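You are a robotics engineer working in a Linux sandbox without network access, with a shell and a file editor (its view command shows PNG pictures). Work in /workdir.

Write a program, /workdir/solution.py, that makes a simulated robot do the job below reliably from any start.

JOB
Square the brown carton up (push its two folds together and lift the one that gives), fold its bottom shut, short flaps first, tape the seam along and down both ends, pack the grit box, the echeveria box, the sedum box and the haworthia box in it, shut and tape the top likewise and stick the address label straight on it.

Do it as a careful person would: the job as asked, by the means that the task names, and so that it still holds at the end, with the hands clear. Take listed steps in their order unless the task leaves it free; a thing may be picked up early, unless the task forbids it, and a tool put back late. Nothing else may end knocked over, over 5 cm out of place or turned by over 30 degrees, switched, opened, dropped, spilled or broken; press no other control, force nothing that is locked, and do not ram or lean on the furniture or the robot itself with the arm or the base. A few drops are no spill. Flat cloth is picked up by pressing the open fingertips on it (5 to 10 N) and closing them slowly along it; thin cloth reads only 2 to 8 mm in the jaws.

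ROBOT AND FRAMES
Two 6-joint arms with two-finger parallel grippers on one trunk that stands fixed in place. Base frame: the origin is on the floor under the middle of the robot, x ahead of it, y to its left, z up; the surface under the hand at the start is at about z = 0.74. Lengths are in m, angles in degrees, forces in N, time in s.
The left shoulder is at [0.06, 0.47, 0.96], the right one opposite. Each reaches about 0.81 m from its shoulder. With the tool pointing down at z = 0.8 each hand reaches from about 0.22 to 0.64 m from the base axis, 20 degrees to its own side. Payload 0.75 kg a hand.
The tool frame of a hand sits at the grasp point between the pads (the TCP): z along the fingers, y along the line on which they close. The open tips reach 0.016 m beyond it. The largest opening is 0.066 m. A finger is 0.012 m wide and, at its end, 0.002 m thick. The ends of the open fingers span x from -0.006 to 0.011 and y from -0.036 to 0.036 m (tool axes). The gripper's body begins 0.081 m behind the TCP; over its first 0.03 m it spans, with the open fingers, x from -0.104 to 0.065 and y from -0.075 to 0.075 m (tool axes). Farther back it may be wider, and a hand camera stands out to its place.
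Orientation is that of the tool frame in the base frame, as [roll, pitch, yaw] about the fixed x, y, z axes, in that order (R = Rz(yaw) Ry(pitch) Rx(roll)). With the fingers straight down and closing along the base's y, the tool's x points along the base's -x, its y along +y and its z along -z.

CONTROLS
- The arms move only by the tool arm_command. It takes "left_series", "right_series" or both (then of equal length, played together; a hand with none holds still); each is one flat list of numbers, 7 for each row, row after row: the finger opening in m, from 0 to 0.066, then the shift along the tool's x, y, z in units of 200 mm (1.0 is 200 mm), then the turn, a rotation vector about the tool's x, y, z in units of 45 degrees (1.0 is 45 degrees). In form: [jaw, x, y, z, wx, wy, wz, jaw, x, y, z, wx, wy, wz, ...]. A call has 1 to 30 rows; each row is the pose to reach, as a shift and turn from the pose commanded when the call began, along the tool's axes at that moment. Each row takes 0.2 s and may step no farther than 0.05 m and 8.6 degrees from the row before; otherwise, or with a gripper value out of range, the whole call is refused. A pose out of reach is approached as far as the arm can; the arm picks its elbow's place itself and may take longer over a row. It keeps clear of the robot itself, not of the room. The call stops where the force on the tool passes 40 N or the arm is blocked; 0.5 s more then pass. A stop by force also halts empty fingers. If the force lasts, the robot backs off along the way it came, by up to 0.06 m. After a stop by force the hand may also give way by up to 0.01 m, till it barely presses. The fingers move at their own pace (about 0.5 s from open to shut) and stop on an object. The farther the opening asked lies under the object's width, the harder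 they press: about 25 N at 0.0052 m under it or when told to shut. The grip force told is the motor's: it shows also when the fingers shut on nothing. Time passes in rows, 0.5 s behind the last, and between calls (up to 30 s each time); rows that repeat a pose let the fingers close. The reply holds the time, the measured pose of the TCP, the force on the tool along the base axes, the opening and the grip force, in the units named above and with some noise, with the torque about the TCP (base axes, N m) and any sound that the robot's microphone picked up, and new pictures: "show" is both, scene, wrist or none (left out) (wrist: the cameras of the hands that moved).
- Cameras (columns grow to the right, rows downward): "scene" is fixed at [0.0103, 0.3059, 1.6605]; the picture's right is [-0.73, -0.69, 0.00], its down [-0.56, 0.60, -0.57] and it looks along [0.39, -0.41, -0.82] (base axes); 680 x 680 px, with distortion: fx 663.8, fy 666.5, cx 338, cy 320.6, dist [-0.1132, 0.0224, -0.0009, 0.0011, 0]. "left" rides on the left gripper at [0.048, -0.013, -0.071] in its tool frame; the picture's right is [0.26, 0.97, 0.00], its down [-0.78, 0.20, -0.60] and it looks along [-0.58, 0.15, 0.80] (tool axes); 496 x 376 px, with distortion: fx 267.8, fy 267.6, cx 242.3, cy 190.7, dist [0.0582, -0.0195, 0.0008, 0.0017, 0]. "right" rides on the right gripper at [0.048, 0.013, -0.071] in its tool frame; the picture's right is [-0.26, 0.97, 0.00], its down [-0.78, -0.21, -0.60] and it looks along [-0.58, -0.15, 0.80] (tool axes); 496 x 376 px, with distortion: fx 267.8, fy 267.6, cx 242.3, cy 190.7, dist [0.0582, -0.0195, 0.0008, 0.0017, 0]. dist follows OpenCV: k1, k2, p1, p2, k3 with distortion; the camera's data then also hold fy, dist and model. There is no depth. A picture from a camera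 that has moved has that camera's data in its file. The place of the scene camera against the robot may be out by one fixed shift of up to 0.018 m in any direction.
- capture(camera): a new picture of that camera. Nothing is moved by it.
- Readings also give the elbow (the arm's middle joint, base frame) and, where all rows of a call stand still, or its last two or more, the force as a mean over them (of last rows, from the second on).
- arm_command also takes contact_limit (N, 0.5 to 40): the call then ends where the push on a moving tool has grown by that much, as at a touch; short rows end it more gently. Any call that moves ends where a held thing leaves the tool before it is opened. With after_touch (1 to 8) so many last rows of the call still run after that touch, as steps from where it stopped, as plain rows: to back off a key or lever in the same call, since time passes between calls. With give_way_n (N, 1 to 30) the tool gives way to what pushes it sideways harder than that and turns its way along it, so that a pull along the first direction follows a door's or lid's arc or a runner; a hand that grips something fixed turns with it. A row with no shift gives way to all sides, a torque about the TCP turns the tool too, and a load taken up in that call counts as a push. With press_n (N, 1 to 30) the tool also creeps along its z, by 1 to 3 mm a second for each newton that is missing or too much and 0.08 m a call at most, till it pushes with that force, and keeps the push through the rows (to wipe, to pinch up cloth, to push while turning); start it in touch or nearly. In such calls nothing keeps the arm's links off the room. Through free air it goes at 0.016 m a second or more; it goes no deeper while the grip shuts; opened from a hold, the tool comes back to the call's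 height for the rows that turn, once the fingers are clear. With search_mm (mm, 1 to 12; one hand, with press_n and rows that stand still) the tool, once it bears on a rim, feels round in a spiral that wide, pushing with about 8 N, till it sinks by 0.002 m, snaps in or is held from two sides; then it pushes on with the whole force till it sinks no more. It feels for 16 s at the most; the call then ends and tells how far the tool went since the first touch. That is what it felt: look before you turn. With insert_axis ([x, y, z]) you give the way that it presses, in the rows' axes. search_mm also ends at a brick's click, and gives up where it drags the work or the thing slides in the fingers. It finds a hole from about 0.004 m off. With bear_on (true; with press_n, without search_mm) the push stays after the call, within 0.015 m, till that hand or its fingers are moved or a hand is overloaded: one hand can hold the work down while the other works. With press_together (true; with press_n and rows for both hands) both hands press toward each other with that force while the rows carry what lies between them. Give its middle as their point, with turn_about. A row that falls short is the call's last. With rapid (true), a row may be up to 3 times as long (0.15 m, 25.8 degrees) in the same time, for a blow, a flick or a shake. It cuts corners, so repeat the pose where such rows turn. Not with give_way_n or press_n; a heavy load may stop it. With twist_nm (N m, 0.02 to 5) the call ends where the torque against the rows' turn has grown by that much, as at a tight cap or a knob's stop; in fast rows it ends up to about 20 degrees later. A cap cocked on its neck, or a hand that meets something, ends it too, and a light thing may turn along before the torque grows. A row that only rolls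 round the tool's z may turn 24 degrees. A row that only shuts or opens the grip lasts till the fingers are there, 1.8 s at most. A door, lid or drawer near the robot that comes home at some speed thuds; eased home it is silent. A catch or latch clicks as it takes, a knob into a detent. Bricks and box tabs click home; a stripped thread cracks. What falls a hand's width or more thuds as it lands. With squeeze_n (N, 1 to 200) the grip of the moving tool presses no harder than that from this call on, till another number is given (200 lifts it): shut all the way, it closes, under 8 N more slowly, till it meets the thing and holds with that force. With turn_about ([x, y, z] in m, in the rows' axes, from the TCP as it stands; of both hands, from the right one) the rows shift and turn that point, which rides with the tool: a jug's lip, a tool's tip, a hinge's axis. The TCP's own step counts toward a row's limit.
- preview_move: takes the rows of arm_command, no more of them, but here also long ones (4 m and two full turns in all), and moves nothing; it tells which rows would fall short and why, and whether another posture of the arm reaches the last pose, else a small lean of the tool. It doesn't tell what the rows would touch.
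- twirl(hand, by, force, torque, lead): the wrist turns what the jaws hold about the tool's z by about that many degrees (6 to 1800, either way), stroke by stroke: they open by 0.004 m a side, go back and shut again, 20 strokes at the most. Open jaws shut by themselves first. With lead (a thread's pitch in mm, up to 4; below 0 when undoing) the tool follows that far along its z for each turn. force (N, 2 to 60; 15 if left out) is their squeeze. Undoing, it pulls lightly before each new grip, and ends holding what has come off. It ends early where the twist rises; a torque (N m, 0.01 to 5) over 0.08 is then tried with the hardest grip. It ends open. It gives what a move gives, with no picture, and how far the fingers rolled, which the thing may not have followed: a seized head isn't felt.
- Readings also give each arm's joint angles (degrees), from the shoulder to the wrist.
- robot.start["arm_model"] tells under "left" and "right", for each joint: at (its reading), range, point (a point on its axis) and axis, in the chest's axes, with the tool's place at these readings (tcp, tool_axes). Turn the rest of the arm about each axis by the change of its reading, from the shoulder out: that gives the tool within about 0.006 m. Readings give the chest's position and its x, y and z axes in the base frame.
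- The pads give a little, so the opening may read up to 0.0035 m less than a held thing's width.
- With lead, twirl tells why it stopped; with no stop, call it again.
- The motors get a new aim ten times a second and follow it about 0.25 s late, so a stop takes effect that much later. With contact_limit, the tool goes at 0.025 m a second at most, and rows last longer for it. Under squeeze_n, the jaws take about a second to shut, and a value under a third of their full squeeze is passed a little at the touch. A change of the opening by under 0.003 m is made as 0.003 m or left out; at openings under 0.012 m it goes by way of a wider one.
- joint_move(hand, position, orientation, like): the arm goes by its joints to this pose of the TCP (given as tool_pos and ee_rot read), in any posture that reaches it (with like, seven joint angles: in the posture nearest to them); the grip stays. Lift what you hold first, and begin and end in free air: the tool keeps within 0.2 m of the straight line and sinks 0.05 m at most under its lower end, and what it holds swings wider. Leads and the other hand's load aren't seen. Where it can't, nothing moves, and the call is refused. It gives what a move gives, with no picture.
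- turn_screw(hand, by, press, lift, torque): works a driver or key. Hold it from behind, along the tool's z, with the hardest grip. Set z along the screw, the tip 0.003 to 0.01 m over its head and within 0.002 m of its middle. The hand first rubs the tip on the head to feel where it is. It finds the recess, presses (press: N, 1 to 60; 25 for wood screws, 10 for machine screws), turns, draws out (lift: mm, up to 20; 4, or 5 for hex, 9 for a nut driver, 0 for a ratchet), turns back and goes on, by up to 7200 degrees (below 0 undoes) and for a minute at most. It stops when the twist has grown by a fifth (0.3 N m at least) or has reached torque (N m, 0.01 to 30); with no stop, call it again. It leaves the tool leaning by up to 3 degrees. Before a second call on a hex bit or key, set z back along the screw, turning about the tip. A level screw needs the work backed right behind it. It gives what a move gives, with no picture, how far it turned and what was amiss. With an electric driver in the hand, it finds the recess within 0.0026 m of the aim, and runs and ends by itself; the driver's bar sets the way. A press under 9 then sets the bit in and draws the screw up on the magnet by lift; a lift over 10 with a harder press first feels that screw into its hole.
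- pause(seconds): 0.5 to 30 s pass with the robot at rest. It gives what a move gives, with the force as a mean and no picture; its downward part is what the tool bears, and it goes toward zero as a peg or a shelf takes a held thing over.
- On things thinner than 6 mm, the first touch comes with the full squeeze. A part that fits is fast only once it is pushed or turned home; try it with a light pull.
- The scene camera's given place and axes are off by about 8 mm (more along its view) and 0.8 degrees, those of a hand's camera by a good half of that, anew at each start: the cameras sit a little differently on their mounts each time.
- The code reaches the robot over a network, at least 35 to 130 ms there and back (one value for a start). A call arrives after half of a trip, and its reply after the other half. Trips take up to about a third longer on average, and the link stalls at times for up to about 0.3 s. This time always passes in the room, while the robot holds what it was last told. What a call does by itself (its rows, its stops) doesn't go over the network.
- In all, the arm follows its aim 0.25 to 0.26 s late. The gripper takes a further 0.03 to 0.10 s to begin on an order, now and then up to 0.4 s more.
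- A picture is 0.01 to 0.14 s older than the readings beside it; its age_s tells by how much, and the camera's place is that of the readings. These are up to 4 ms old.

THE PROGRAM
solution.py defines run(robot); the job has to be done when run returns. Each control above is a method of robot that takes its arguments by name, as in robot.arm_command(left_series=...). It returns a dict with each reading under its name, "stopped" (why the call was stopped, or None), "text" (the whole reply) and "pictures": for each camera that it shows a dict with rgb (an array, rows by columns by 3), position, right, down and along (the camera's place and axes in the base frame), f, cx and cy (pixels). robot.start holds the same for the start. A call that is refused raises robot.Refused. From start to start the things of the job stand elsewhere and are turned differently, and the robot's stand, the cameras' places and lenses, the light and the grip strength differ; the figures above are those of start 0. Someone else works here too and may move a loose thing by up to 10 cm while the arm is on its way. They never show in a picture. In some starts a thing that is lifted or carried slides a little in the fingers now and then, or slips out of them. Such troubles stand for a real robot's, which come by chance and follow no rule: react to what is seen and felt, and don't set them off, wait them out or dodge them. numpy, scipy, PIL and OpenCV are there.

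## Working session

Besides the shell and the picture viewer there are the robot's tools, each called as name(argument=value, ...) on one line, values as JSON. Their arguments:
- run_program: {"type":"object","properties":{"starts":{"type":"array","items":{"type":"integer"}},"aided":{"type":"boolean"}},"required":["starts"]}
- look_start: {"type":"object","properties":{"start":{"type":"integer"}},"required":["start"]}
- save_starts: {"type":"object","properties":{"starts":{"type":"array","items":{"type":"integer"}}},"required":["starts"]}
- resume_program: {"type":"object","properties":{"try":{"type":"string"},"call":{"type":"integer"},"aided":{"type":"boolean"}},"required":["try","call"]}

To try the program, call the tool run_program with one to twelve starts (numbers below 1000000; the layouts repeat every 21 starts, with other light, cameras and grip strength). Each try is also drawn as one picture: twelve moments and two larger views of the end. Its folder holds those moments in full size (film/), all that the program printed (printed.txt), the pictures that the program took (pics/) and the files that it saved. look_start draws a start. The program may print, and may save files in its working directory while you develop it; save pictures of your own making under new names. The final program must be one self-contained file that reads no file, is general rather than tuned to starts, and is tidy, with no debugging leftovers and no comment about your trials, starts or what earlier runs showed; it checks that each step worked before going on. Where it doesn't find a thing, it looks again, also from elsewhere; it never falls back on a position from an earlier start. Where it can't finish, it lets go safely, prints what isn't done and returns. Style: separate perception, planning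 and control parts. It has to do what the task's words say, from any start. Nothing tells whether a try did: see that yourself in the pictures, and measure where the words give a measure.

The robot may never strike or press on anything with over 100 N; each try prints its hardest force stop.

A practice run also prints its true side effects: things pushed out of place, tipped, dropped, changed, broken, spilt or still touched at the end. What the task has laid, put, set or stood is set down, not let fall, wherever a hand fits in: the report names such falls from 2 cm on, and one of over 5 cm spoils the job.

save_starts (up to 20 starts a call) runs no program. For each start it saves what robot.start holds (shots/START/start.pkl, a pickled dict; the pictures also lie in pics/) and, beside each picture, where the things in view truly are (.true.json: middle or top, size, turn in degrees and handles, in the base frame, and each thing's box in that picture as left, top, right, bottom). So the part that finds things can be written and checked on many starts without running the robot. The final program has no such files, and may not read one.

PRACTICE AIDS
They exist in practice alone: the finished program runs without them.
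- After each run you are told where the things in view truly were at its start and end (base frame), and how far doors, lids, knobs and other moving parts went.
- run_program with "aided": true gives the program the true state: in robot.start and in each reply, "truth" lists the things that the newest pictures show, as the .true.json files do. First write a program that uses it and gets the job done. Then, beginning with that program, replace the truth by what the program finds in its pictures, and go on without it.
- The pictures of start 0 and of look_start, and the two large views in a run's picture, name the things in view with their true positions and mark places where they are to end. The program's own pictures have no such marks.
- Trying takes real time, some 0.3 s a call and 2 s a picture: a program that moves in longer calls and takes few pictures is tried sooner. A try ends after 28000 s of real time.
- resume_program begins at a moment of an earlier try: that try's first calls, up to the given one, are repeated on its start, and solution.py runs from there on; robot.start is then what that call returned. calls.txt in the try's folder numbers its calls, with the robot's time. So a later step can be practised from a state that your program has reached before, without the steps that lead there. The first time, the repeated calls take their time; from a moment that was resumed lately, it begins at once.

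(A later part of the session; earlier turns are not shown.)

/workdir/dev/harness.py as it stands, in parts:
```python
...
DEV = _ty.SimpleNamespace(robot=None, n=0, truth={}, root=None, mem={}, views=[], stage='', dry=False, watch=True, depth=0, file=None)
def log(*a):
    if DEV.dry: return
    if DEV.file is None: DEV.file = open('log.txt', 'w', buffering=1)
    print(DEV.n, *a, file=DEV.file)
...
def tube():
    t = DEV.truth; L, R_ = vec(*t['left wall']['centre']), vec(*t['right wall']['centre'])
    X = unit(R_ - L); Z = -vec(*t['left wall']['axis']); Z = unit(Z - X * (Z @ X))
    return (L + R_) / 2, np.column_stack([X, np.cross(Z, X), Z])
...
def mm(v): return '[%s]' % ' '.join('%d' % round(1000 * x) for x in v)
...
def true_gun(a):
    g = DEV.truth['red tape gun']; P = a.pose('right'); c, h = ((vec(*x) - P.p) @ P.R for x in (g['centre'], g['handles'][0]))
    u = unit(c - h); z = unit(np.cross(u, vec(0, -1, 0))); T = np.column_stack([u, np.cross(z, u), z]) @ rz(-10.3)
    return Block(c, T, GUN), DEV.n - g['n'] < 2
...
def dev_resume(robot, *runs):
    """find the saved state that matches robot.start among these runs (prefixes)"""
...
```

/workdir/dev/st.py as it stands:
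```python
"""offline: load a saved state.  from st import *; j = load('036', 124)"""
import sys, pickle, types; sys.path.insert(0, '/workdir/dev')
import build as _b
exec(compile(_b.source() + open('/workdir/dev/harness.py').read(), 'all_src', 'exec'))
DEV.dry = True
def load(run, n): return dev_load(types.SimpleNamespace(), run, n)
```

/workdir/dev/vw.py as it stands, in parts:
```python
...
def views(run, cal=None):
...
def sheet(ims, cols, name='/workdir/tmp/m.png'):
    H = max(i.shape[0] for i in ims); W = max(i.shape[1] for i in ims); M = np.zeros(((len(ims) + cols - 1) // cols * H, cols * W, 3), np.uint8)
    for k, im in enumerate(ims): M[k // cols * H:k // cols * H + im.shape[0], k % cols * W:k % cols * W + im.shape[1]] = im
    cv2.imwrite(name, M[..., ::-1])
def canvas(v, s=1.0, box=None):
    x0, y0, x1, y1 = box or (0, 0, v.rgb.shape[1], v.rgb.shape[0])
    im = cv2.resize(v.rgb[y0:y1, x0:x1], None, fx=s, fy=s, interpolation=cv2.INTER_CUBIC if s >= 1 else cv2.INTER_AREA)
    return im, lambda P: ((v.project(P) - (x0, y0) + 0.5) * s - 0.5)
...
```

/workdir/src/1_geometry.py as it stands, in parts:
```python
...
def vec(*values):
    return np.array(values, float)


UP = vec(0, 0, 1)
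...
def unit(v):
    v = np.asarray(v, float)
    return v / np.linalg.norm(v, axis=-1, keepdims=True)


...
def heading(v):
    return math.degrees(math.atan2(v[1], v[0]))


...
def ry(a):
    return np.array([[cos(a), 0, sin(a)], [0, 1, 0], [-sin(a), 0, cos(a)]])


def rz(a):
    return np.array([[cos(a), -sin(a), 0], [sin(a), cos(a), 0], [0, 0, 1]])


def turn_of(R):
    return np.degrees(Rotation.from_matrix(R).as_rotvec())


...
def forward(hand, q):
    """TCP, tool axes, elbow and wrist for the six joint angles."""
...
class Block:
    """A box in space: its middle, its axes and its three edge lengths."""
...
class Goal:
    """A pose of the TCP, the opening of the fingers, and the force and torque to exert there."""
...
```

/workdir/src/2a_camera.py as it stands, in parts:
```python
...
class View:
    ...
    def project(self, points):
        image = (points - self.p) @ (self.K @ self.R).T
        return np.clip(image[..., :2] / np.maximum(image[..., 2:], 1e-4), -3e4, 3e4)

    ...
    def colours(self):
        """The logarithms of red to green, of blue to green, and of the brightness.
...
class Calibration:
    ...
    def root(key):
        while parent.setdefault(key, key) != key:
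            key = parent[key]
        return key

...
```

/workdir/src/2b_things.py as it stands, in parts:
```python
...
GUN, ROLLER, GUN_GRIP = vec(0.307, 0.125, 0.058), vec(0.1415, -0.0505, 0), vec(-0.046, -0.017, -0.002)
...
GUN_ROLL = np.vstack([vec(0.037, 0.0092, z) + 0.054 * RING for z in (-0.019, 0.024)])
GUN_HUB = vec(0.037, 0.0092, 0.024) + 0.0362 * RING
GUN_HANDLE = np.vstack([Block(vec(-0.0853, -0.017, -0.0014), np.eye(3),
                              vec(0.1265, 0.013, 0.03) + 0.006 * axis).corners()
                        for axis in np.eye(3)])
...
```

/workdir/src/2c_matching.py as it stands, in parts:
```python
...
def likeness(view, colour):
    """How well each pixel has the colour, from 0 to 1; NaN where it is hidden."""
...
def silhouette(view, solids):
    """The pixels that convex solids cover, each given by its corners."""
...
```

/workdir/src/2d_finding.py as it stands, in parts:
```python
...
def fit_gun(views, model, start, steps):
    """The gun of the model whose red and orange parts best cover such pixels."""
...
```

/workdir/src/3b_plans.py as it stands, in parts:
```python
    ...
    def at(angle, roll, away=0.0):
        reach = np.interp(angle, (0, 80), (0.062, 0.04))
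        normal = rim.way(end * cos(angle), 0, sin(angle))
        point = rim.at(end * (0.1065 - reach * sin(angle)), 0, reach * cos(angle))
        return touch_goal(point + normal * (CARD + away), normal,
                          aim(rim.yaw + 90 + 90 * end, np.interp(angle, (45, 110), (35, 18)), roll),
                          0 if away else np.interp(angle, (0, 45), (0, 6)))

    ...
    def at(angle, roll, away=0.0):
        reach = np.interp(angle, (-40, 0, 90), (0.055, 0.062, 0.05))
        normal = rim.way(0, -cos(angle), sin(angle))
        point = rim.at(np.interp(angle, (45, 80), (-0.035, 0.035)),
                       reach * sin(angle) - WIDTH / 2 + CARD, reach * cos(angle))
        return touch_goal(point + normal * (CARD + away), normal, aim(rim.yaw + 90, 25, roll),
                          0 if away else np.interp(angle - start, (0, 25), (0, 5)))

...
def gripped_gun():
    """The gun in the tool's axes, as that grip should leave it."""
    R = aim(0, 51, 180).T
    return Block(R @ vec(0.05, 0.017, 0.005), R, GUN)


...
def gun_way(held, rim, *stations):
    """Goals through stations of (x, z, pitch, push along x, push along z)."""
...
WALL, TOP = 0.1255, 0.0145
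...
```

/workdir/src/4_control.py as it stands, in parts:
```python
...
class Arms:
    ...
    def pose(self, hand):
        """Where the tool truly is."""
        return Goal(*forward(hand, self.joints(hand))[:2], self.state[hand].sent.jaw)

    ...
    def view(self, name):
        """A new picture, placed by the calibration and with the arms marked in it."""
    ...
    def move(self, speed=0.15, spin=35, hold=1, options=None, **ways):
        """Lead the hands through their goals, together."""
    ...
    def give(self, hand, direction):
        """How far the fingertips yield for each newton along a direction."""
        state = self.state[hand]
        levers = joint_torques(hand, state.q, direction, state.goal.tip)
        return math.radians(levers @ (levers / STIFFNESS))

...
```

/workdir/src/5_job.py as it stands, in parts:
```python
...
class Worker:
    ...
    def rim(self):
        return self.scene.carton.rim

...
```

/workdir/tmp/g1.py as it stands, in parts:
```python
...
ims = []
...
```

```bash
cd /workdir; ./lg 063
```

```text
353 resumed (np.float64(0.19999999999998863), '061_start10/', 353)
353 == tape t=444
358 find_carton [414 -165] -46.9 skew 0 flaps [90 90 90 90] sure 1.02 | [408 -162 864] -47 b90 f90 l90 lw=92 r90
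364 see gun refit approach 1 [598 -530] -1.8 sure 1.87 err [1 -4] -1
366 take_gun R e[-1 0 1] F[-4 0 3] w45 | [408 -162 864] -47 b90 f90 l90 lw=92 r90
368 take_gun R e[-1 0 0] F[-4 0 2] w22 | [408 -162 864] -47 b90 f90 l90 lw=92 r90
370 take_gun R e[-2 -2 -3] F[4 -1 -9] w22 | [408 -162 864] -47 b90 f90 l90 lw=92 r90
373 glide R e[-2 -3 2] F[-7 -1 -8] w22 | [408 -162 864] -47 b90 f90 l90 lw=92 r90
376 find_held_gun roller [115 33 149] was [124 34 146] sure 1.38 true [106 36 155] True
378 roll R e[-1 2 5] F[-11 1 -4] w22 | [408 -162 864] -47 b90 f90 l90 lw=92 r90
379 ODD arm_command {'heard': 'rip'}
380 ODD arm_command {'heard': 'snap, rip, rip'}
381 roll R e[-3 2 1] F[-3 0 -1] w22 | [408 -162 864] -47 b90 f90 l90 lw=92 r90
383 tape L e[1 0 0] F[2 -2 20] w0 | [408 -162 864] -47 b90 f90 l90 lw=92 r90
384 ODD arm_command {'heard': 'rip, rip, rip, rip'}
385 ODD arm_command {'heard': 'rip, rip'}
386 roll R e[8 -5 -1] F[-6 6 -3] w24 | [409 -161 864] -46 b90 f90 l90 lw=92 r90
387 ODD arm_command {'heard': 'snap'}
388 roll R e[6 -2 1] F[-2 9 -2] w23 | [409 -161 864] -46 b90 f90 l90 lw=92 r90
391 roll R e[0 -2 0] F[-7 0 -9] w22 | [409 -161 864] -46 b90 f90 l90 lw=92 r90
393 tape L e[0 2 -5] F[0 0 -3] w0 | [409 -162 864] -47 b90 f90 l90 lw=92 r90
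396 find_held_gun roller [117 30 162] was [115 33 149] sure 1.32 true [107 46 157] True
399 glide R e[1 0 2] F[0 0 -1] w22 | [409 -162 864] -47 b90 f90 l90 lw=92 r90
401 put_gun_back R e[-2 0 0] F[-3 1 -1] w22 | [409 -162 864] -47 b90 f90 l90 lw=92 r90
403 put_gun_back R e[2 0 3] F[-3 1 -1] w22 | [409 -162 864] -47 b90 f90 l90 lw=92 r90
405 let_go R e[0 1 1] F[-1 0 0] w45 | [409 -162 864] -47 b90 f90 l90 lw=92 r90
407 let_go R e[0 -1 -2] F[4 0 -4] w45 | [409 -162 864] -47 b90 f90 l90 lw=92 r90
417 find_carton [412 -165] -47.3 skew 2 flaps [90. 82. 90. 84.] sure 1.13 | [409 -162 864] -47 b90 f90 l90 lw=92 r90
417 see label refit update 3 [674 107] -88.1 sure 1.02 err [7 2] -1
417 see label find update 3 [673 107] -87.0 sure 1.02 err [6 2] 0
417 see grit refit update 3 [587 245] 68.2 sure 1.07 err [6 2] -1
417 see grit find update 3 [587 245] 69.0 sure 1.07 err [6 2] 0
417 see gun refit update 3 [588 -538] -1.8 sure 1.81 err [0 -3] -1
417 == turn_over t=556
429 find_carton [410 -165] -47.8 skew 2 flaps [90. 82. 90. 84.] sure 0.95 | [409 -162 864] -47 b90 f90 l90 lw=92 r90
431 turn_over L e[-1 -1 4] F[0 -1 2] w66 R e[1 -2 2] F[1 0 2] w0 | [409 -162 864] -47 b90 f90 l90 lw=92 r90
433 turn_over L e[-2 0 1] F[-9 12 2] w66 R e[-2 2 -3] F[12 -8 -1] w0 | [407 -163 864] -49 b90 f90 l90 lw=92 r90
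434 MOVED brown carton [0.351, -0.216, 0.864] -49.0 -> [0.388, -0.257, 0.916] -50.0 tilt 89 since 433 hand 0.12
435 turn_over L e[2 0 -3] F[-4 3 -4] w66 R e[0 -1 -2] F[7 -7 -4] w0 | [444 -205 918] -50 Z[-0.1 0.1 -1.0] b90 f90 l90 lw=92 r90
436 MOVED brown carton [0.388, -0.257, 0.917] -50.0 -> [0.452, -0.197, 0.834] -42.0 tilt 7 since 435 hand 0.15
437 MOVED brown carton [0.452, -0.197, 0.834] -42.0 -> [0.513, -0.139, 0.9] -45.0 tilt 91 since 436 hand 0.15
438 turn_over L e[2 2 -4] F[-3 6 -3] w66 R e[-1 0 0] F[5 -5 -2] w0 | [456 -191 898] -45 b90 f90 l90 lw=92 r90
439 MOVED brown carton [0.513, -0.139, 0.9] -45.0 -> [0.51, -0.14, 0.795] -45.0 tilt 91 since 438 hand 0.17
440 turn_over L e[1 1 3] F[-8 14 3] w66 R e[-3 0 0] F[0 -7 2] w0 | [454 -192 794] -45 b90 f90 l90 lw=92 r90
442 turn_over L e[2 0 8] F[-9 13 6] w66 R e[0 0 2] F[2 -7 3] w0 | [454 -194 790] -45 b90 f90 l90 lw=92 r90
443 MOVED brown carton [0.511, -0.142, 0.79] -45.0 -> [0.467, -0.096, 0.791] -45.0 tilt 90 since 442 hand 0.12
444 turn_over L e[3 -1 0] F[-2 0 -4] w66 R e[-2 -2 -3] F[10 -7 -4] w0 | [410 -149 790] -45 b90 f90 l90 lw=92 r90
446 turn_over L e[1 0 -1] F[1 -4 -3] w66 R e[0 1 -2] F[-1 0 -3] w0 | [408 -148 790] -45 b90 f90 l90 lw=92 r90
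458 find_carton [411 -152] -45.2 skew -2 flaps [0 0 0 0] sure 1.22 | [408 -148 790] -45 b0 f1 l0 lw=92 r0
458 see label refit update 3 [672 105] -87.8 sure 0.99 err [5 0] -1
458 see label find update 3 [672 105] -87.8 sure 0.99 err [5 0] -1
458 see grit refit update 3 [586 245] 67.9 sure 1.04 err [5 2] -1
458 see grit find update 3 [586 245] 67.9 sure 1.04 err [5 2] -1
458 see gun refit update 3 [588 -539] -1.8 sure 1.78 err [0 -4] -1
458 == spread t=606
473 find_carton [411 -153] -45.9 skew -2 flaps [0 0 0 0] sure 0.91 | [408 -148 790] -45 b0 f1 l0 lw=92 r0
475 MOVED brown carton [0.465, -0.096, 0.79] -45.0 -> [0.464, -0.124, 0.79] -47.0 tilt 90 since 474 hand 0.14
476 spread L e[5 2 9] F[-5 11 2] w0 R e[2 0 1] F[1 0 2] w0 | [406 -174 790] -48 b0 f1 l0 lw=92 r0
480 MOVED brown carton [0.461, -0.127, 0.801] -47.0 -> [0.468, -0.175, 0.79] -64.0 tilt 90 since 479 hand 0.12
484 spread L e[7 9 -10] F[6 -9 -2] w0 R e[-1 -1 0] F[2 2 1] w0 | [390 -212 796] -65 Z[-0.1 -0.0 1.0] b-2 f1 l0 lw=92 r0
486 MOVED brown carton [0.461, -0.182, 0.803] -65.0 -> [0.451, -0.19, 0.79] -66.0 tilt 90 since 485 hand 0.18
487 spread L e[-1 0 -6] F[-1 1 -4] w0 R e[1 1 -2] F[1 0 -3] w0 | [379 -218 790] -66 b-1 f1 l0 lw=92 r0
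498 find_carton [381 -223] -66.6 skew -2 flaps [ 0. -2. 0. 62.] sure 1.25 | [379 -218 790] -66 b-1 f1 l0 lw=92 r0
498 see label refit update 3 [673 106] -88.5 sure 0.99 err [6 1] -2
498 see label find update 3 [673 106] -88.5 sure 0.99 err [6 1] -2
498 see sedum refit update 3 [448 254] 81.8 sure 0.99 err [5 2] -0
498 see sedum find update 3 [448 253] 81.0 sure 0.99 err [4 1] -1
498 see grit refit update 3 [587 245] 68.6 sure 1.02 err [6 2] -0
498 see grit find update 3 [587 245] 68.2 sure 1.02 err [6 2] -1
498 see gun refit update 3 [588 -538] -1.2 sure 1.79 err [0 -3] -0
498 == pack t=661
498 best_transfer left Grasp(turn=180, lean=0, tilt=0, offset=np.float64(-0.0)) to [330 50] 90.0
503 see grit refit approach 1 [585 243] 67.5 sure 1.43 err [4 0] -2
505 take_box L e[3 1 4] F[1 0 2] w66 | [379 -218 790] -66 b-1 f1 l0 lw=92? r0
507 take_box L e[1 1 0] F[-1 2 1] w44 | [379 -218 790] -66 b-1 f1 l0 lw=92? r0
508 MOVED grit box [0.581, 0.243, 0.756] -112.0 -> [0.58, 0.244, 0.826] -112.0 tilt 1 since 507 hand 0.09
509 take_box L e[0 2 -5] F[2 -2 -4] w44 | [379 -218 790] -66 b-1 f1 l0 lw=92? r0
510 MOVED grit box [0.58, 0.244, 0.827] -112.0 -> [0.465, 0.113, 0.83] -101.0 tilt 0 since 509 hand 0.17
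511 MOVED grit box [0.465, 0.113, 0.83] -101.0 -> [0.324, 0.045, 0.83] -90.0 tilt 0 since 510 hand 0.15
513 put_box L e[-4 -3 -2] F[4 -7 -4] w44 | [379 -218 790] -66 b-1 f1 l0 lw=92 r0
514 MOVED grit box [0.324, 0.045, 0.83] -90.0 -> [0.325, 0.045, 0.757] -90.0 tilt 1 since 513 hand 0.06
515 put_box L e[-2 -2 2] F[-1 0 1] w44 | [379 -218 790] -66 b-1 f1 l0 lw=92 r0
517 let_go L e[-3 -2 2] F[-3 3 1] w66 | [379 -218 790] -66 b-1 f1 l0 lw=92 r0
519 let_go L e[-3 0 -3] F[0 1 -4] w66 | [379 -218 790] -66 b-1 f1 l0 lw=92 r0
529 see grit refit approach 1 [328 43] 90.0 sure 1.82 err [3 -2] 0
531 take_box R e[-1 0 1] F[-3 -6 1] w66 | [379 -218 790] -66 b-1 f1 l0 lw=92 r0
533 take_box R e[-1 1 1] F[-2 -5 1] w44 | [379 -218 790] -66 b-1 f1 l0 lw=92 r0
534 MOVED grit box [0.324, 0.045, 0.756] -90.0 -> [0.322, 0.038, 0.827] -89.0 tilt 0 since 533 hand 0.09
535 take_box R e[-3 0 -3] F[1 3 -4] w44 | [379 -218 790] -66 b-1 f1 l0 lw=92 r0
536 MOVED grit box [0.322, 0.038, 0.827] -89.0 -> [0.37, -0.042, 0.952] -25.0 tilt 18 since 535 hand 0.18
537 MOVED grit box [0.37, -0.042, 0.952] -25.0 -> [0.39, -0.154, 1.049] 46.0 tilt 33 since 536 hand 0.16
538 MOVED grit box [0.39, -0.154, 1.049] 46.0 -> [0.38, -0.266, 1.118] 115.0 tilt 39 since 537 hand 0.14
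539 MOVED grit box [0.38, -0.266, 1.118] 115.0 -> [0.405, -0.247, 0.952] 114.0 tilt 16 since 538 hand 0.15
540 MOVED grit box [0.405, -0.247, 0.952] 114.0 -> [0.441, -0.242, 0.81] 114.0 tilt 19 since 539 hand 0.13
541 put_box R e[9 8 17] F[-1 -1 15] w44 | [382 -217 793] -66 b-1 f1 l0 lw=92 r0
542 MOVED grit box [0.441, -0.242, 0.81] 114.0 -> [0.453, -0.235, 0.805] 113.0 tilt 22 since 541 hand 0.02
542 ODD arm_command {'stopped': 'stopped in row 5 (right hand): the force on the tool passed its limit at 42 N (the readings are from after the stop); the commanded pose 
543 put_box R e[0 0 0] F[-1 -1 2] w44 | [391 -213 793] -66 b-1 f-3 l0 lw=92 r0
543 Traceback (most recent call last):
<run_path>.Failure: a move was stopped: stopped in row 5 (right hand): the force on the tool passed its limit at 42 N (the readings are from after the stop); the commande
```

View /workdir/runs/063_start10/film.png

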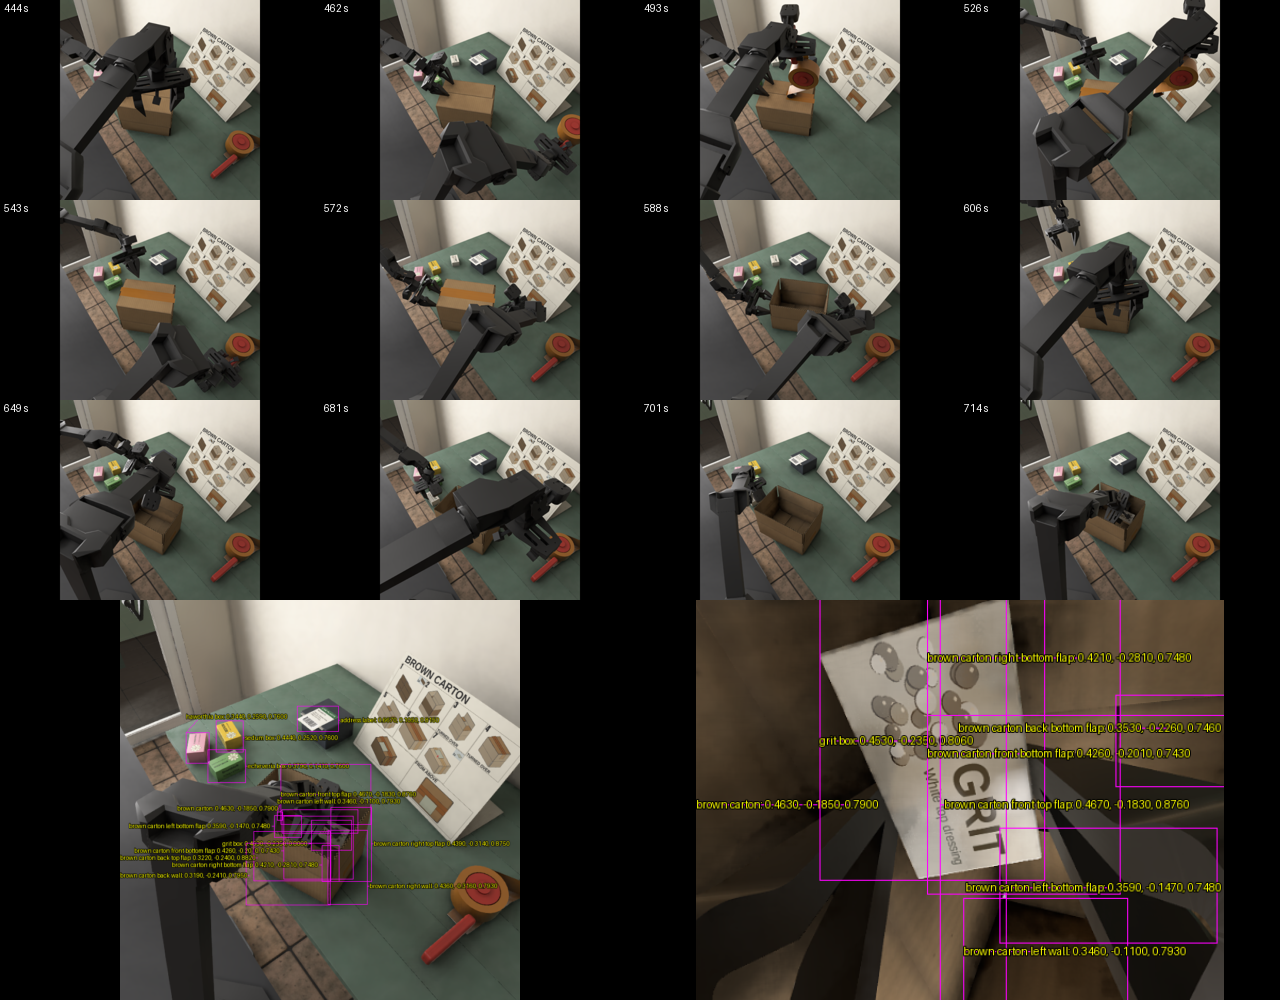

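```bash
cd /workdir; cat > tmp/v.py <<'E'
"""v.py RUN cols scale n1 n2 ... : pictures by call number (scene ones cropped round the carton)"""
from vw import *
import sys
V = views(sys.argv[1]); cols, sc = int(sys.argv[2]), float(sys.argv[3]); ims = []
if not sys.argv[4:]: print(' '.join('%d%s' % (v.meta['n'], v.name[0]) for v in V)); sys.exit()
for n in map(int, sys.argv[4:]):
    v = min(V, key=lambda v: abs(v.meta['n'] - n))
    if v.name == 'scene':
        c = np.clip(v.project(vec(0.42, -0.16, 0.85)).astype(int), (165, 125), (680 - 165, 680 - 125)); im = canvas(v, sc * 1.5, (c[0] - 165, c[1] - 125, c[0] + 165, c[1] + 125))[0]
    else: im = canvas(v, sc)[0]
    cv2.putText(im, '%d %s' % (v.meta['n'], v.meta['tag']), (4, 14), 0, 0.45, (255, 255, 0), 1); ims.append(im)
sheet(ims, cols)
E
./py tmp/v.py 063 3 1; ./py tmp/v.py 063 3 0.85 378 381 386 388 391 415 416 427 428
```

```text
356r 357s 358l 364r 366s 368s 370s 373s 375r 376s 378s 381s 383s 386s 388s 391s 393s 395r 396s 399s 401s 403s 405s 407s 415l 416r 417s 427l 428r 429s 431s 433s 435s 438s 440s 442s 444s 446s 456l 457r 458s 471l 472r 473s 476s 484s 487s 496l 497r 498s 503l 505s 507s 509s 513s 515s 517s 519s 529r 531s 533s 535s 541s 543s
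```

View /workdir/tmp/m.png

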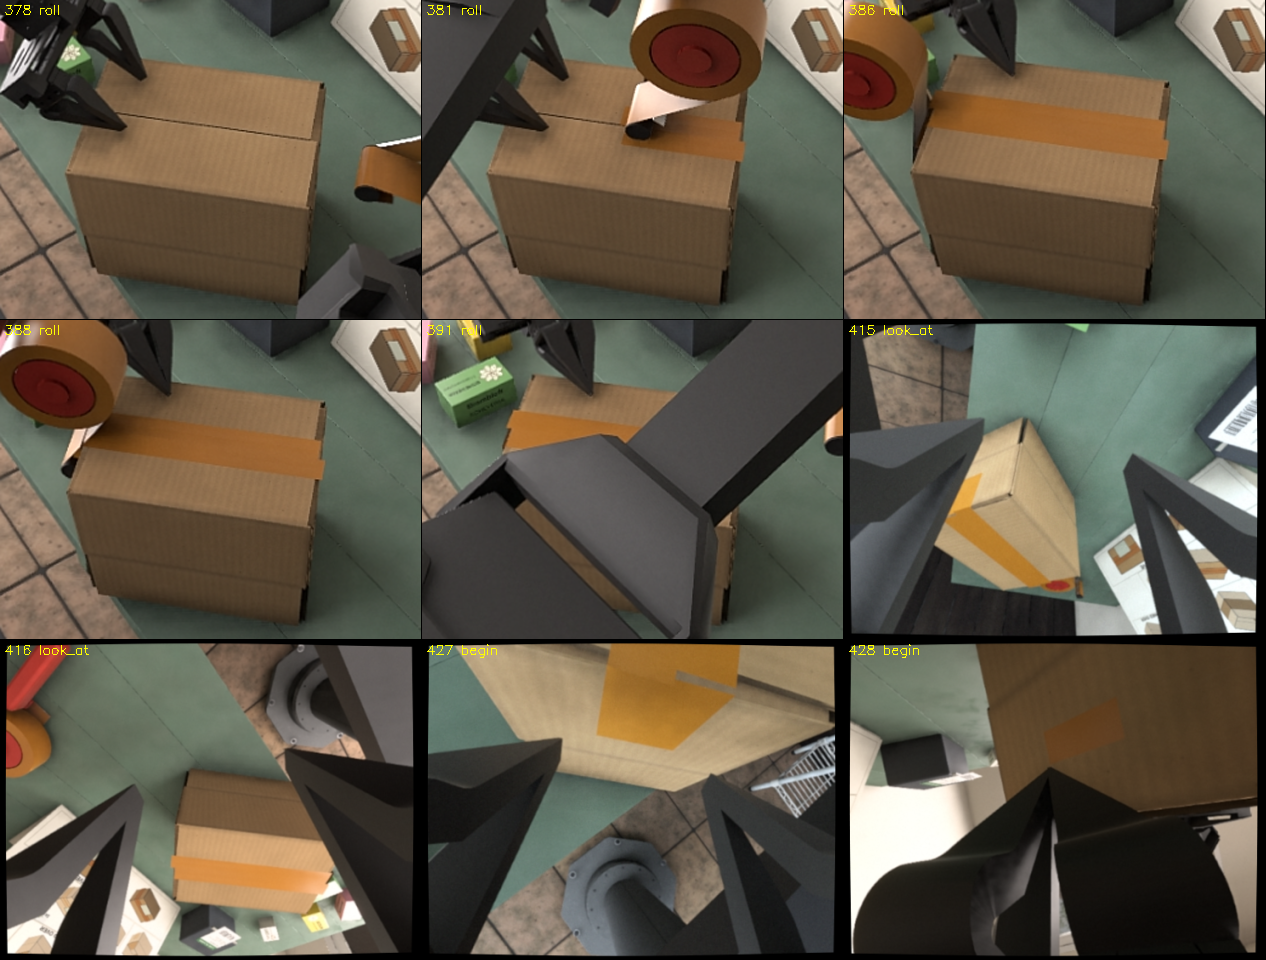

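```bash
cd /workdir; ./py tmp/v.py 063 3 0.85 356 357 358 375 376 396; cat > tmp/g1.py <<'E'
from vw import *
def tool(v): return Goal(*forward('right', v.q['right'])[:2])
def truth(v):
    g = v.meta['truth']['red tape gun']; P = tool(v); c, h = ((vec(*x) - P.p) @ P.R for x in (g['centre'], g['handles'][0]))
    u = unit(c - h); z = unit(np.cross(u, vec(0, -1, 0))); T = np.column_stack([u, np.cross(z, u), z]) @ rz(-10.3)
    return Block(c, T, GUN)
held = gripped_gun()
V = {v.meta['n']: v for v in views('063')}
for n in (368, 370, 373, 376, 378, 381, 386, 388, 391, 396, 399, 401, 403):
    T = truth(V[n]); print(n, n - V[n].meta['truth']['red tape gun']['n'], mm(T.at(*ROLLER)), turn_of(held.R.T @ T.R).round(1), mm(T.at(*GUN_GRIP)))
for a, b in ((375, 376), (395, 396)):
    P = tool(V[a]); T = truth(V[b])
    for free in (1, 0):
        def model(values):
            R = held.R @ ry(values[3] * free); centre = held.at(*GUN_GRIP) + R @ (values[:3] - GUN_GRIP)
            return Block(P.p + P.R @ centre, P.R @ R, GUN)
        for vs in ([V[a]], [V[b]], [V[a], V[b]]):
            g, s = fit_gun(vs, model, np.zeros(4), (0.004, 0.002, 0.003, 3)); B = Block((g.centre - P.p) @ P.R, P.R.T @ g.R, GUN)
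            print(a, free, [v.name for v in vs], 'gun axes', mm((B.at(*ROLLER) - T.at(*ROLLER)) @ T.R), mm((B.at(0.037, 0.009, 0) - T.at(0.037, 0.009, 0)) @ T.R), turn_of(held.R.T @ B.R).round(1), mm(B.at(*GUN_GRIP)), round(s, 2))
E
./py tmp/g1.py
```

```text
368 0 [128 30 137] [ 0.  -3.3 -0.2] [0 -5 0]
370 0 [115 27 148] [0.  1.8 0.3] [0 -5 0]
373 0 [106 36 156] [0.  4.  0.1] [-3 3 3]
376 0 [106 36 155] [0.  4.  0.2] [-3 3 3]
378 0 [109 34 155] [0.  3.2 0.1] [-3 1 4]
381 0 [107 36 156] [0.  4.2 0.1] [-1 3 3]
386 0 [105 54 149] [-0.2  4.1 -6.1] [-1 1 0]
388 0 [106 55 151] [-0.2  4.1 -6.1] [0 2 2]
391 0 [106 46 156] [-0.1  4.1 -3.1] [-1 2 5]
396 0 [107 46 157] [-0.1  4.  -3.2] [-1 2 6]
399 0 [107 27 157] [0.  4.2 0.7] [-2 -4 4]
401 0 [107 27 158] [0.  4.5 0.6] [-1 -4 4]
403 0 [107 27 158] [0.  4.3 0.9] [-1 -4 5]
375 1 ['right'] gun axes [-1 3 14] [0 3 5] [ 0.  -0.6  0. ] [-5 0 3] 1.36
375 1 ['scene'] gun axes [-3 1 6] [-3 1 4] [ 0.  3. -0.] [-3 2 -1] 1.5
375 1 ['right', 'scene'] gun axes [-5 0 8] [-5 1 6] [ 0.  3. -0.] [-3 2 -4] 1.3
375 0 ['right'] gun axes [-2 2 13] [-2 2 6] [ 0. -0. -0.] [-4 1 1] 1.33
375 0 ['scene'] gun axes [-9 -1 15] [-8 0 8] [ 0. -0. -0.] [-6 3 -5] 1.47
375 0 ['right', 'scene'] gun axes [0 3 11] [1 3 4] [ 0. -0. -0.] [-5 -1 4] 1.38
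395 1 ['right'] gun axes [7 16 2] [4 10 -1] [0.  2.2 0. ] [-1 -3 13] 1.31
395 1 ['scene'] gun axes [-3 6 9] [-6 0 6] [0.  2.6 0. ] [-1 6 0] 1.56
395 1 ['right', 'scene'] gun axes [5 15 -3] [2 9 -2] [ 0.   4.5 -0. ] [0 -2 10] 1.26
395 0 ['right'] gun axes [9 16 6] [7 11 -1] [ 0.  0. -0.] [-2 -4 17] 1.36
395 0 ['scene'] gun axes [-1 6 12] [-4 0 5] [ 0.  0. -0.] [-4 6 5] 1.56
395 0 ['right', 'scene'] gun axes [9 16 7] [6 10 -1] [ 0.  0. -0.] [-2 -3 16] 1.31
```

View /workdir/tmp/m.png

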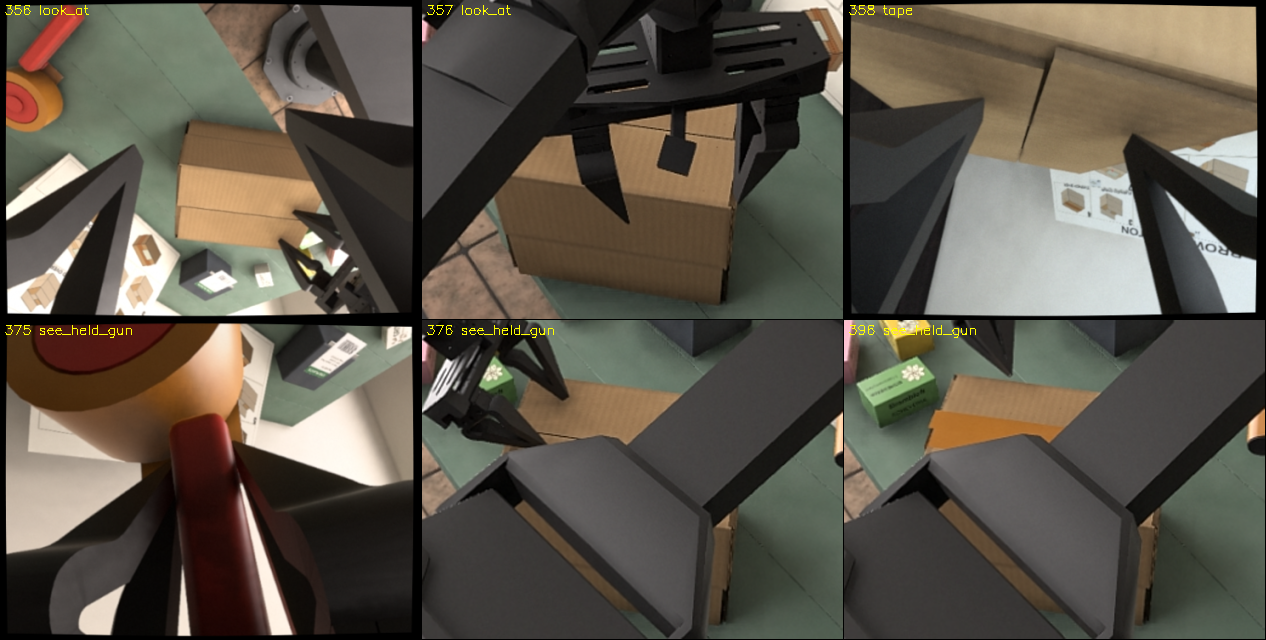

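```bash
cd /workdir; cat > tmp/g4.py <<'E'
from vw import *
exec(open('tmp/g1.py').read().split("V = {")[0])
ims = []
for run, a, b in (('063', 375, 376), ('062', 375, 373)):
    V = {v.meta['n']: v for v in views(run)}; v = V[a]; T = truth(V[b]); P = tool(v); G = Block(P.p + P.R @ T.centre, P.R @ T.R, GUN)
    im = np.uint8(255 * (v.rgb / 255) ** 0.6)
    roll, hub, handle = (G.centre + part @ G.R.T for part in (GUN_ROLL, GUN_HUB, GUN_HANDLE))
    for part, col in ((roll, (0, 255, 255)), (hub, (0, 255, 0)), (handle, (255, 255, 0))):
        cs = cv2.findContours(silhouette(v, [part]), cv2.RETR_LIST, cv2.CHAIN_APPROX_NONE)[0]; cv2.drawContours(im, cs, -1, col, 1)
    ev = np.dstack([np.nan_to_num(likeness(v, 'red')), np.nan_to_num(likeness(v, 'orange')), 0.4 * ~v.free])
    ims += [im, np.uint8(255 * ev)]
    print([v.colours[y, x].round(2) for x, y in ((250, 130), (250, 200), (255, 260), (260, 350), (150, 100), (200, 130))])
    print(mm((v.p - G.centre) @ G.R))
sheet(ims, 2)
E
./py tmp/g4.py
```

```text
[array([ 0.94, -0.26,  3.84], dtype=float32), array([ 0.69, -0.23,  3.34], dtype=float32), array([ 0.77, -0.19,  3.27], dtype=float32), array([ 0.88, -0.16,  3.11], dtype=float32), array([ 0.33, -0.47,  4.37], dtype=float32), array([ 0.59, -0.59,  3.87], dtype=float32)]
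[-75 -27 86]
[array([ 0.77, -0.15,  5.04], dtype=float32), array([ 1.  , -0.16,  4.75], dtype=float32), array([ 0.84, -0.14,  4.59], dtype=float32), array([ 0.76, -0.12,  4.3 ], dtype=float32), array([ 0.4 , -0.51,  4.59], dtype=float32), array([ 1.14, -0.23,  4.53], dtype=float32)]
[-76 -26 81]
```

View /workdir/tmp/m.png

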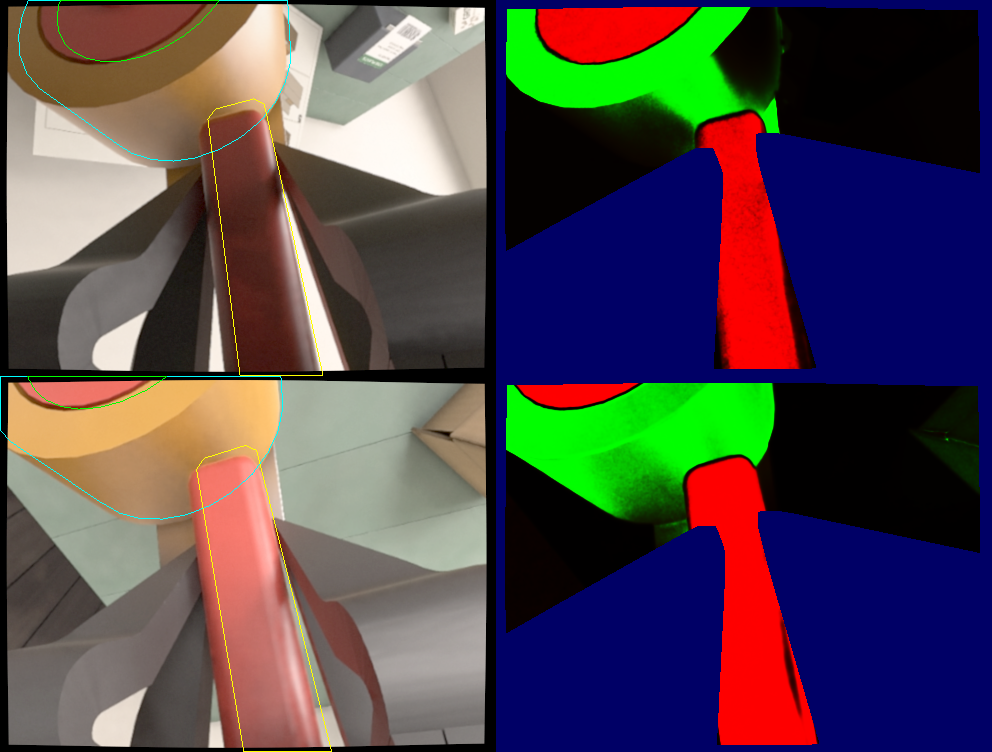

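```bash
cd /workdir; cat >> dev/harness.py <<'E'
def true_roller(a):
    b, fresh = true_gun(a); P = a.pose('right'); c, K = tube(); rim = DEV.root.rim
    X = K[:, 0] * np.sign(K[:, 0] @ rim.R[:, 0]); R = rz(heading(X)); top = vec(c[0], c[1], rim.centre[2])
    return 'roller true %s%s est %s tool %s' % (mm((P.p + P.R @ b.at(*ROLLER) - top) @ R), '' if fresh else '?', mm((P.p + P.R @ DEV.root.held_gun.at(*ROLLER) - rim.centre) @ rim.R), mm(b.at(*ROLLER)))
E
cat > tmp/e.py <<'E'
DRY = ('063_start10/', 376)
def trial(robot):
    j = dev_resume(robot, '063'); a = j.arms; DEV.stage = 'x'
    def go(*st, speed=0.04):
        a.move(right=gun_way(j.held_gun, j.rim, *st), speed=speed, spin=20)
        if not DEV.dry: log('     ', st[-1], true_roller(a))
    for st in ((0.2, 0.05, 0), (0.13, 0.05, 0), (0.14, 0.06, -25), (0.17, 0.05, -45)):
        go(st, speed=0.1); a.view('left', 'hover'); a.view('right', 'hover')
    go((0.16, -0.05, -45), speed=0.1)
    go((WALL, -0.05, -45)); go((WALL, -0.05, -45, -7))
    log('give', a.give('right', j.rim.R[:, 0]), a.give('right', UP))
    for z, p in ((-0.04, -45), (-0.03, -41.5), (-0.02, -38), (-0.01, -34), (0, -31), (0.01, -27), (0.02, -23), (0.03, -20)):
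        go((WALL, z, p, -7, 3))
E
./go 13 3
```

```text
  File "/workdir/solution.py", line 1764, in states_for
    raise Failure(f"the {hand} arm cannot reach {np.round(goal.p, 3)}")
<run_path>.Failure: the right arm cannot reach [ 0.633 -0.407  1.071]
```

resume_program(try="063_start10", call=376, aided=true)

```text
start 10: the program ran to its end; ended at 484 s after 16 calls; force stops 0; side effects: plant carton back bottom is still touched; plant carton front bottom is still touched; post gun is still touched; picture: runs/064_start10/film.png
truly, at the start (base frame, m): brown carton middle [0.44, -0.105, 0.742], turned -76.0 degrees; grit box middle [0.581, 0.243, 0.756], turned -111.0 degrees; brown carton inside top [0.399, -0.115, 0.818], turned -76.0 degrees; echeveria box middle [0.383, 0.095, 0.76], turned -169.0 degrees; sedum box middle [0.444, 0.252, 0.76], turned 82.0 degrees; haworthia box middle [0.525, 0.133, 0.76], turned 48.0 degrees; address label middle [0.667, 0.105, 0.815], turned -87.0 degrees; brown carton left bottom flap middle [0.352, -0.091, 0.748], turned to 0.0 degrees (shut 90.0, open 0.0); brown carton front bottom flap middle [0.356, -0.126, 0.742], turned to 0.0 degrees (shut 90.0, open 0.0); brown carton left wall middle [0.432, -0.071, 0.748], turned to 2.0 degrees (shut 90.0, open 0.0); brown carton left top flap middle [0.512, -0.051, 0.748], turned to 0.0 degrees (shut 90.0, open 0.0); brown carton back bottom flap middle [0.392, -0.271, 0.751], turned to 0.0 degrees (shut 90.0, open 0.0); brown carton front top flap middle [0.524, -0.084, 0.742], turned to 0.0 degrees (shut 90.0, open 0.0); brown carton back wall middle [0.476, -0.25, 0.751], turned to 178.0 degrees (shut 90.0, open 0.0); brown carton right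 bottom flap middle [0.405, -0.304, 0.744], turned to -0.0 degrees (shut 90.0, open 0.0); brown carton right wall middle [0.485, -0.285, 0.744], turned to 2.0 degrees (shut 90.0, open 0.0)
truly, at the end (base frame, m): brown carton middle [0.354, -0.217, 0.864], turned -47.0 degrees; grit box middle [0.581, 0.243, 0.756], turned -111.0 degrees; brown carton inside top [0.41, -0.164, 0.906], turned -47.0 degrees; echeveria box middle [0.379, 0.141, 0.76], turned -180.0 degrees; haworthia box middle [0.344, 0.259, 0.76], turned 60.0 degrees; address label middle [0.667, 0.105, 0.815], turned -87.0 degrees; brown carton left bottom flap middle [0.358, -0.107, 0.908], turned to 90.0 degrees (shut 90.0, open 0.0); red tape gun middle [0.575, -0.346, 1.078], turned 129.0 degrees; brown carton left wall middle [0.331, -0.08, 0.864], turned to 92.4 degrees (shut 90.0, open 0.0); brown carton back bottom flap middle [0.434, -0.133, 0.912], turned to 90.3 degrees (shut 90.0, open 0.0); brown carton front bottom flap middle [0.382, -0.191, 0.912], turned to 90.3 degrees (shut 90.0, open 0.0); brown carton back wall middle [0.461, -0.107, 0.864], turned to 87.6 degrees (shut 90.0, open 0.0); brown carton right bottom flap middle [0.457, -0.216, 0.908], turned to 90.0 degrees (shut 90.0, open 0.0); brown carton right wall middle [0.485, -0.243, 0.864], turned to 92.4 degrees (shut 90.0, open 0.0); carton leaflet middle [0.81, -0.201, 0.873], turned -96.0 degrees; label feeder middle [0.7, 0.106, 0.777], turned -87.0 degrees
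truly, parts that move: brown carton left bottom flap turns from 90 (shut) to 0 (open) degrees: 0 at the start, 0 to 90 on the way, 90 at the end; brown carton front bottom flap turns from 90 (shut) to 0 (open) degrees: 0 at the start, 0 to 90.3 on the way, 90.3 at the end; brown carton left wall turns from 90 (shut) to 0 (open) degrees: 2 at the start, 2 to 92.4 on the way, 92.4 at the end; brown carton left top flap turns from 90 (shut) to 0 (open) degrees: 0 at the start, 0 to 0 on the way, 0 at the end; brown carton back bottom flap turns from 90 (shut) to 0 (open) degrees: 0 at the start, 0 to 90.3 on the way, 90.3 at the end; brown carton front top flap turns from 90 (shut) to 0 (open) degrees: 0 at the start, 0 to 2.2 on the way, 2.2 at the end; brown carton back wall turns from 90 (shut) to 0 (open) degrees: 178 at the start, 87.6 to 178 on the way, 87.6 at the end; brown carton right bottom flap turns from 90 (shut) to 0 (open) degrees: -0 at the start, -0 to 90 on the way, 90 at the end
FAILED in x Failure('the right arm cannot reach [ 0.633 -0.407  1.071]')
end at call 392 real 18 s
```

```bash
cd /workdir; ./lg 064 | grep -a roller; ./py tmp/v.py 064 3 1;  ./py tmp/v.py 064 3 0.85 378 383 388 380 385 390
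```

```text
378 (0.2, 0.05, 0) roller true [204 2 46] est [200 -2 46] tool [113 36 151]
383 (0.13, 0.05, 0) roller true [133 4 47] est [130 1 48] tool [115 37 151]
388 (0.14, 0.06, -25) roller true [144 -1 59] est [140 -1 61] tool [117 35 151]
378s 380l 381r 383s 385l 386r 388s 390l 391r 392s
```

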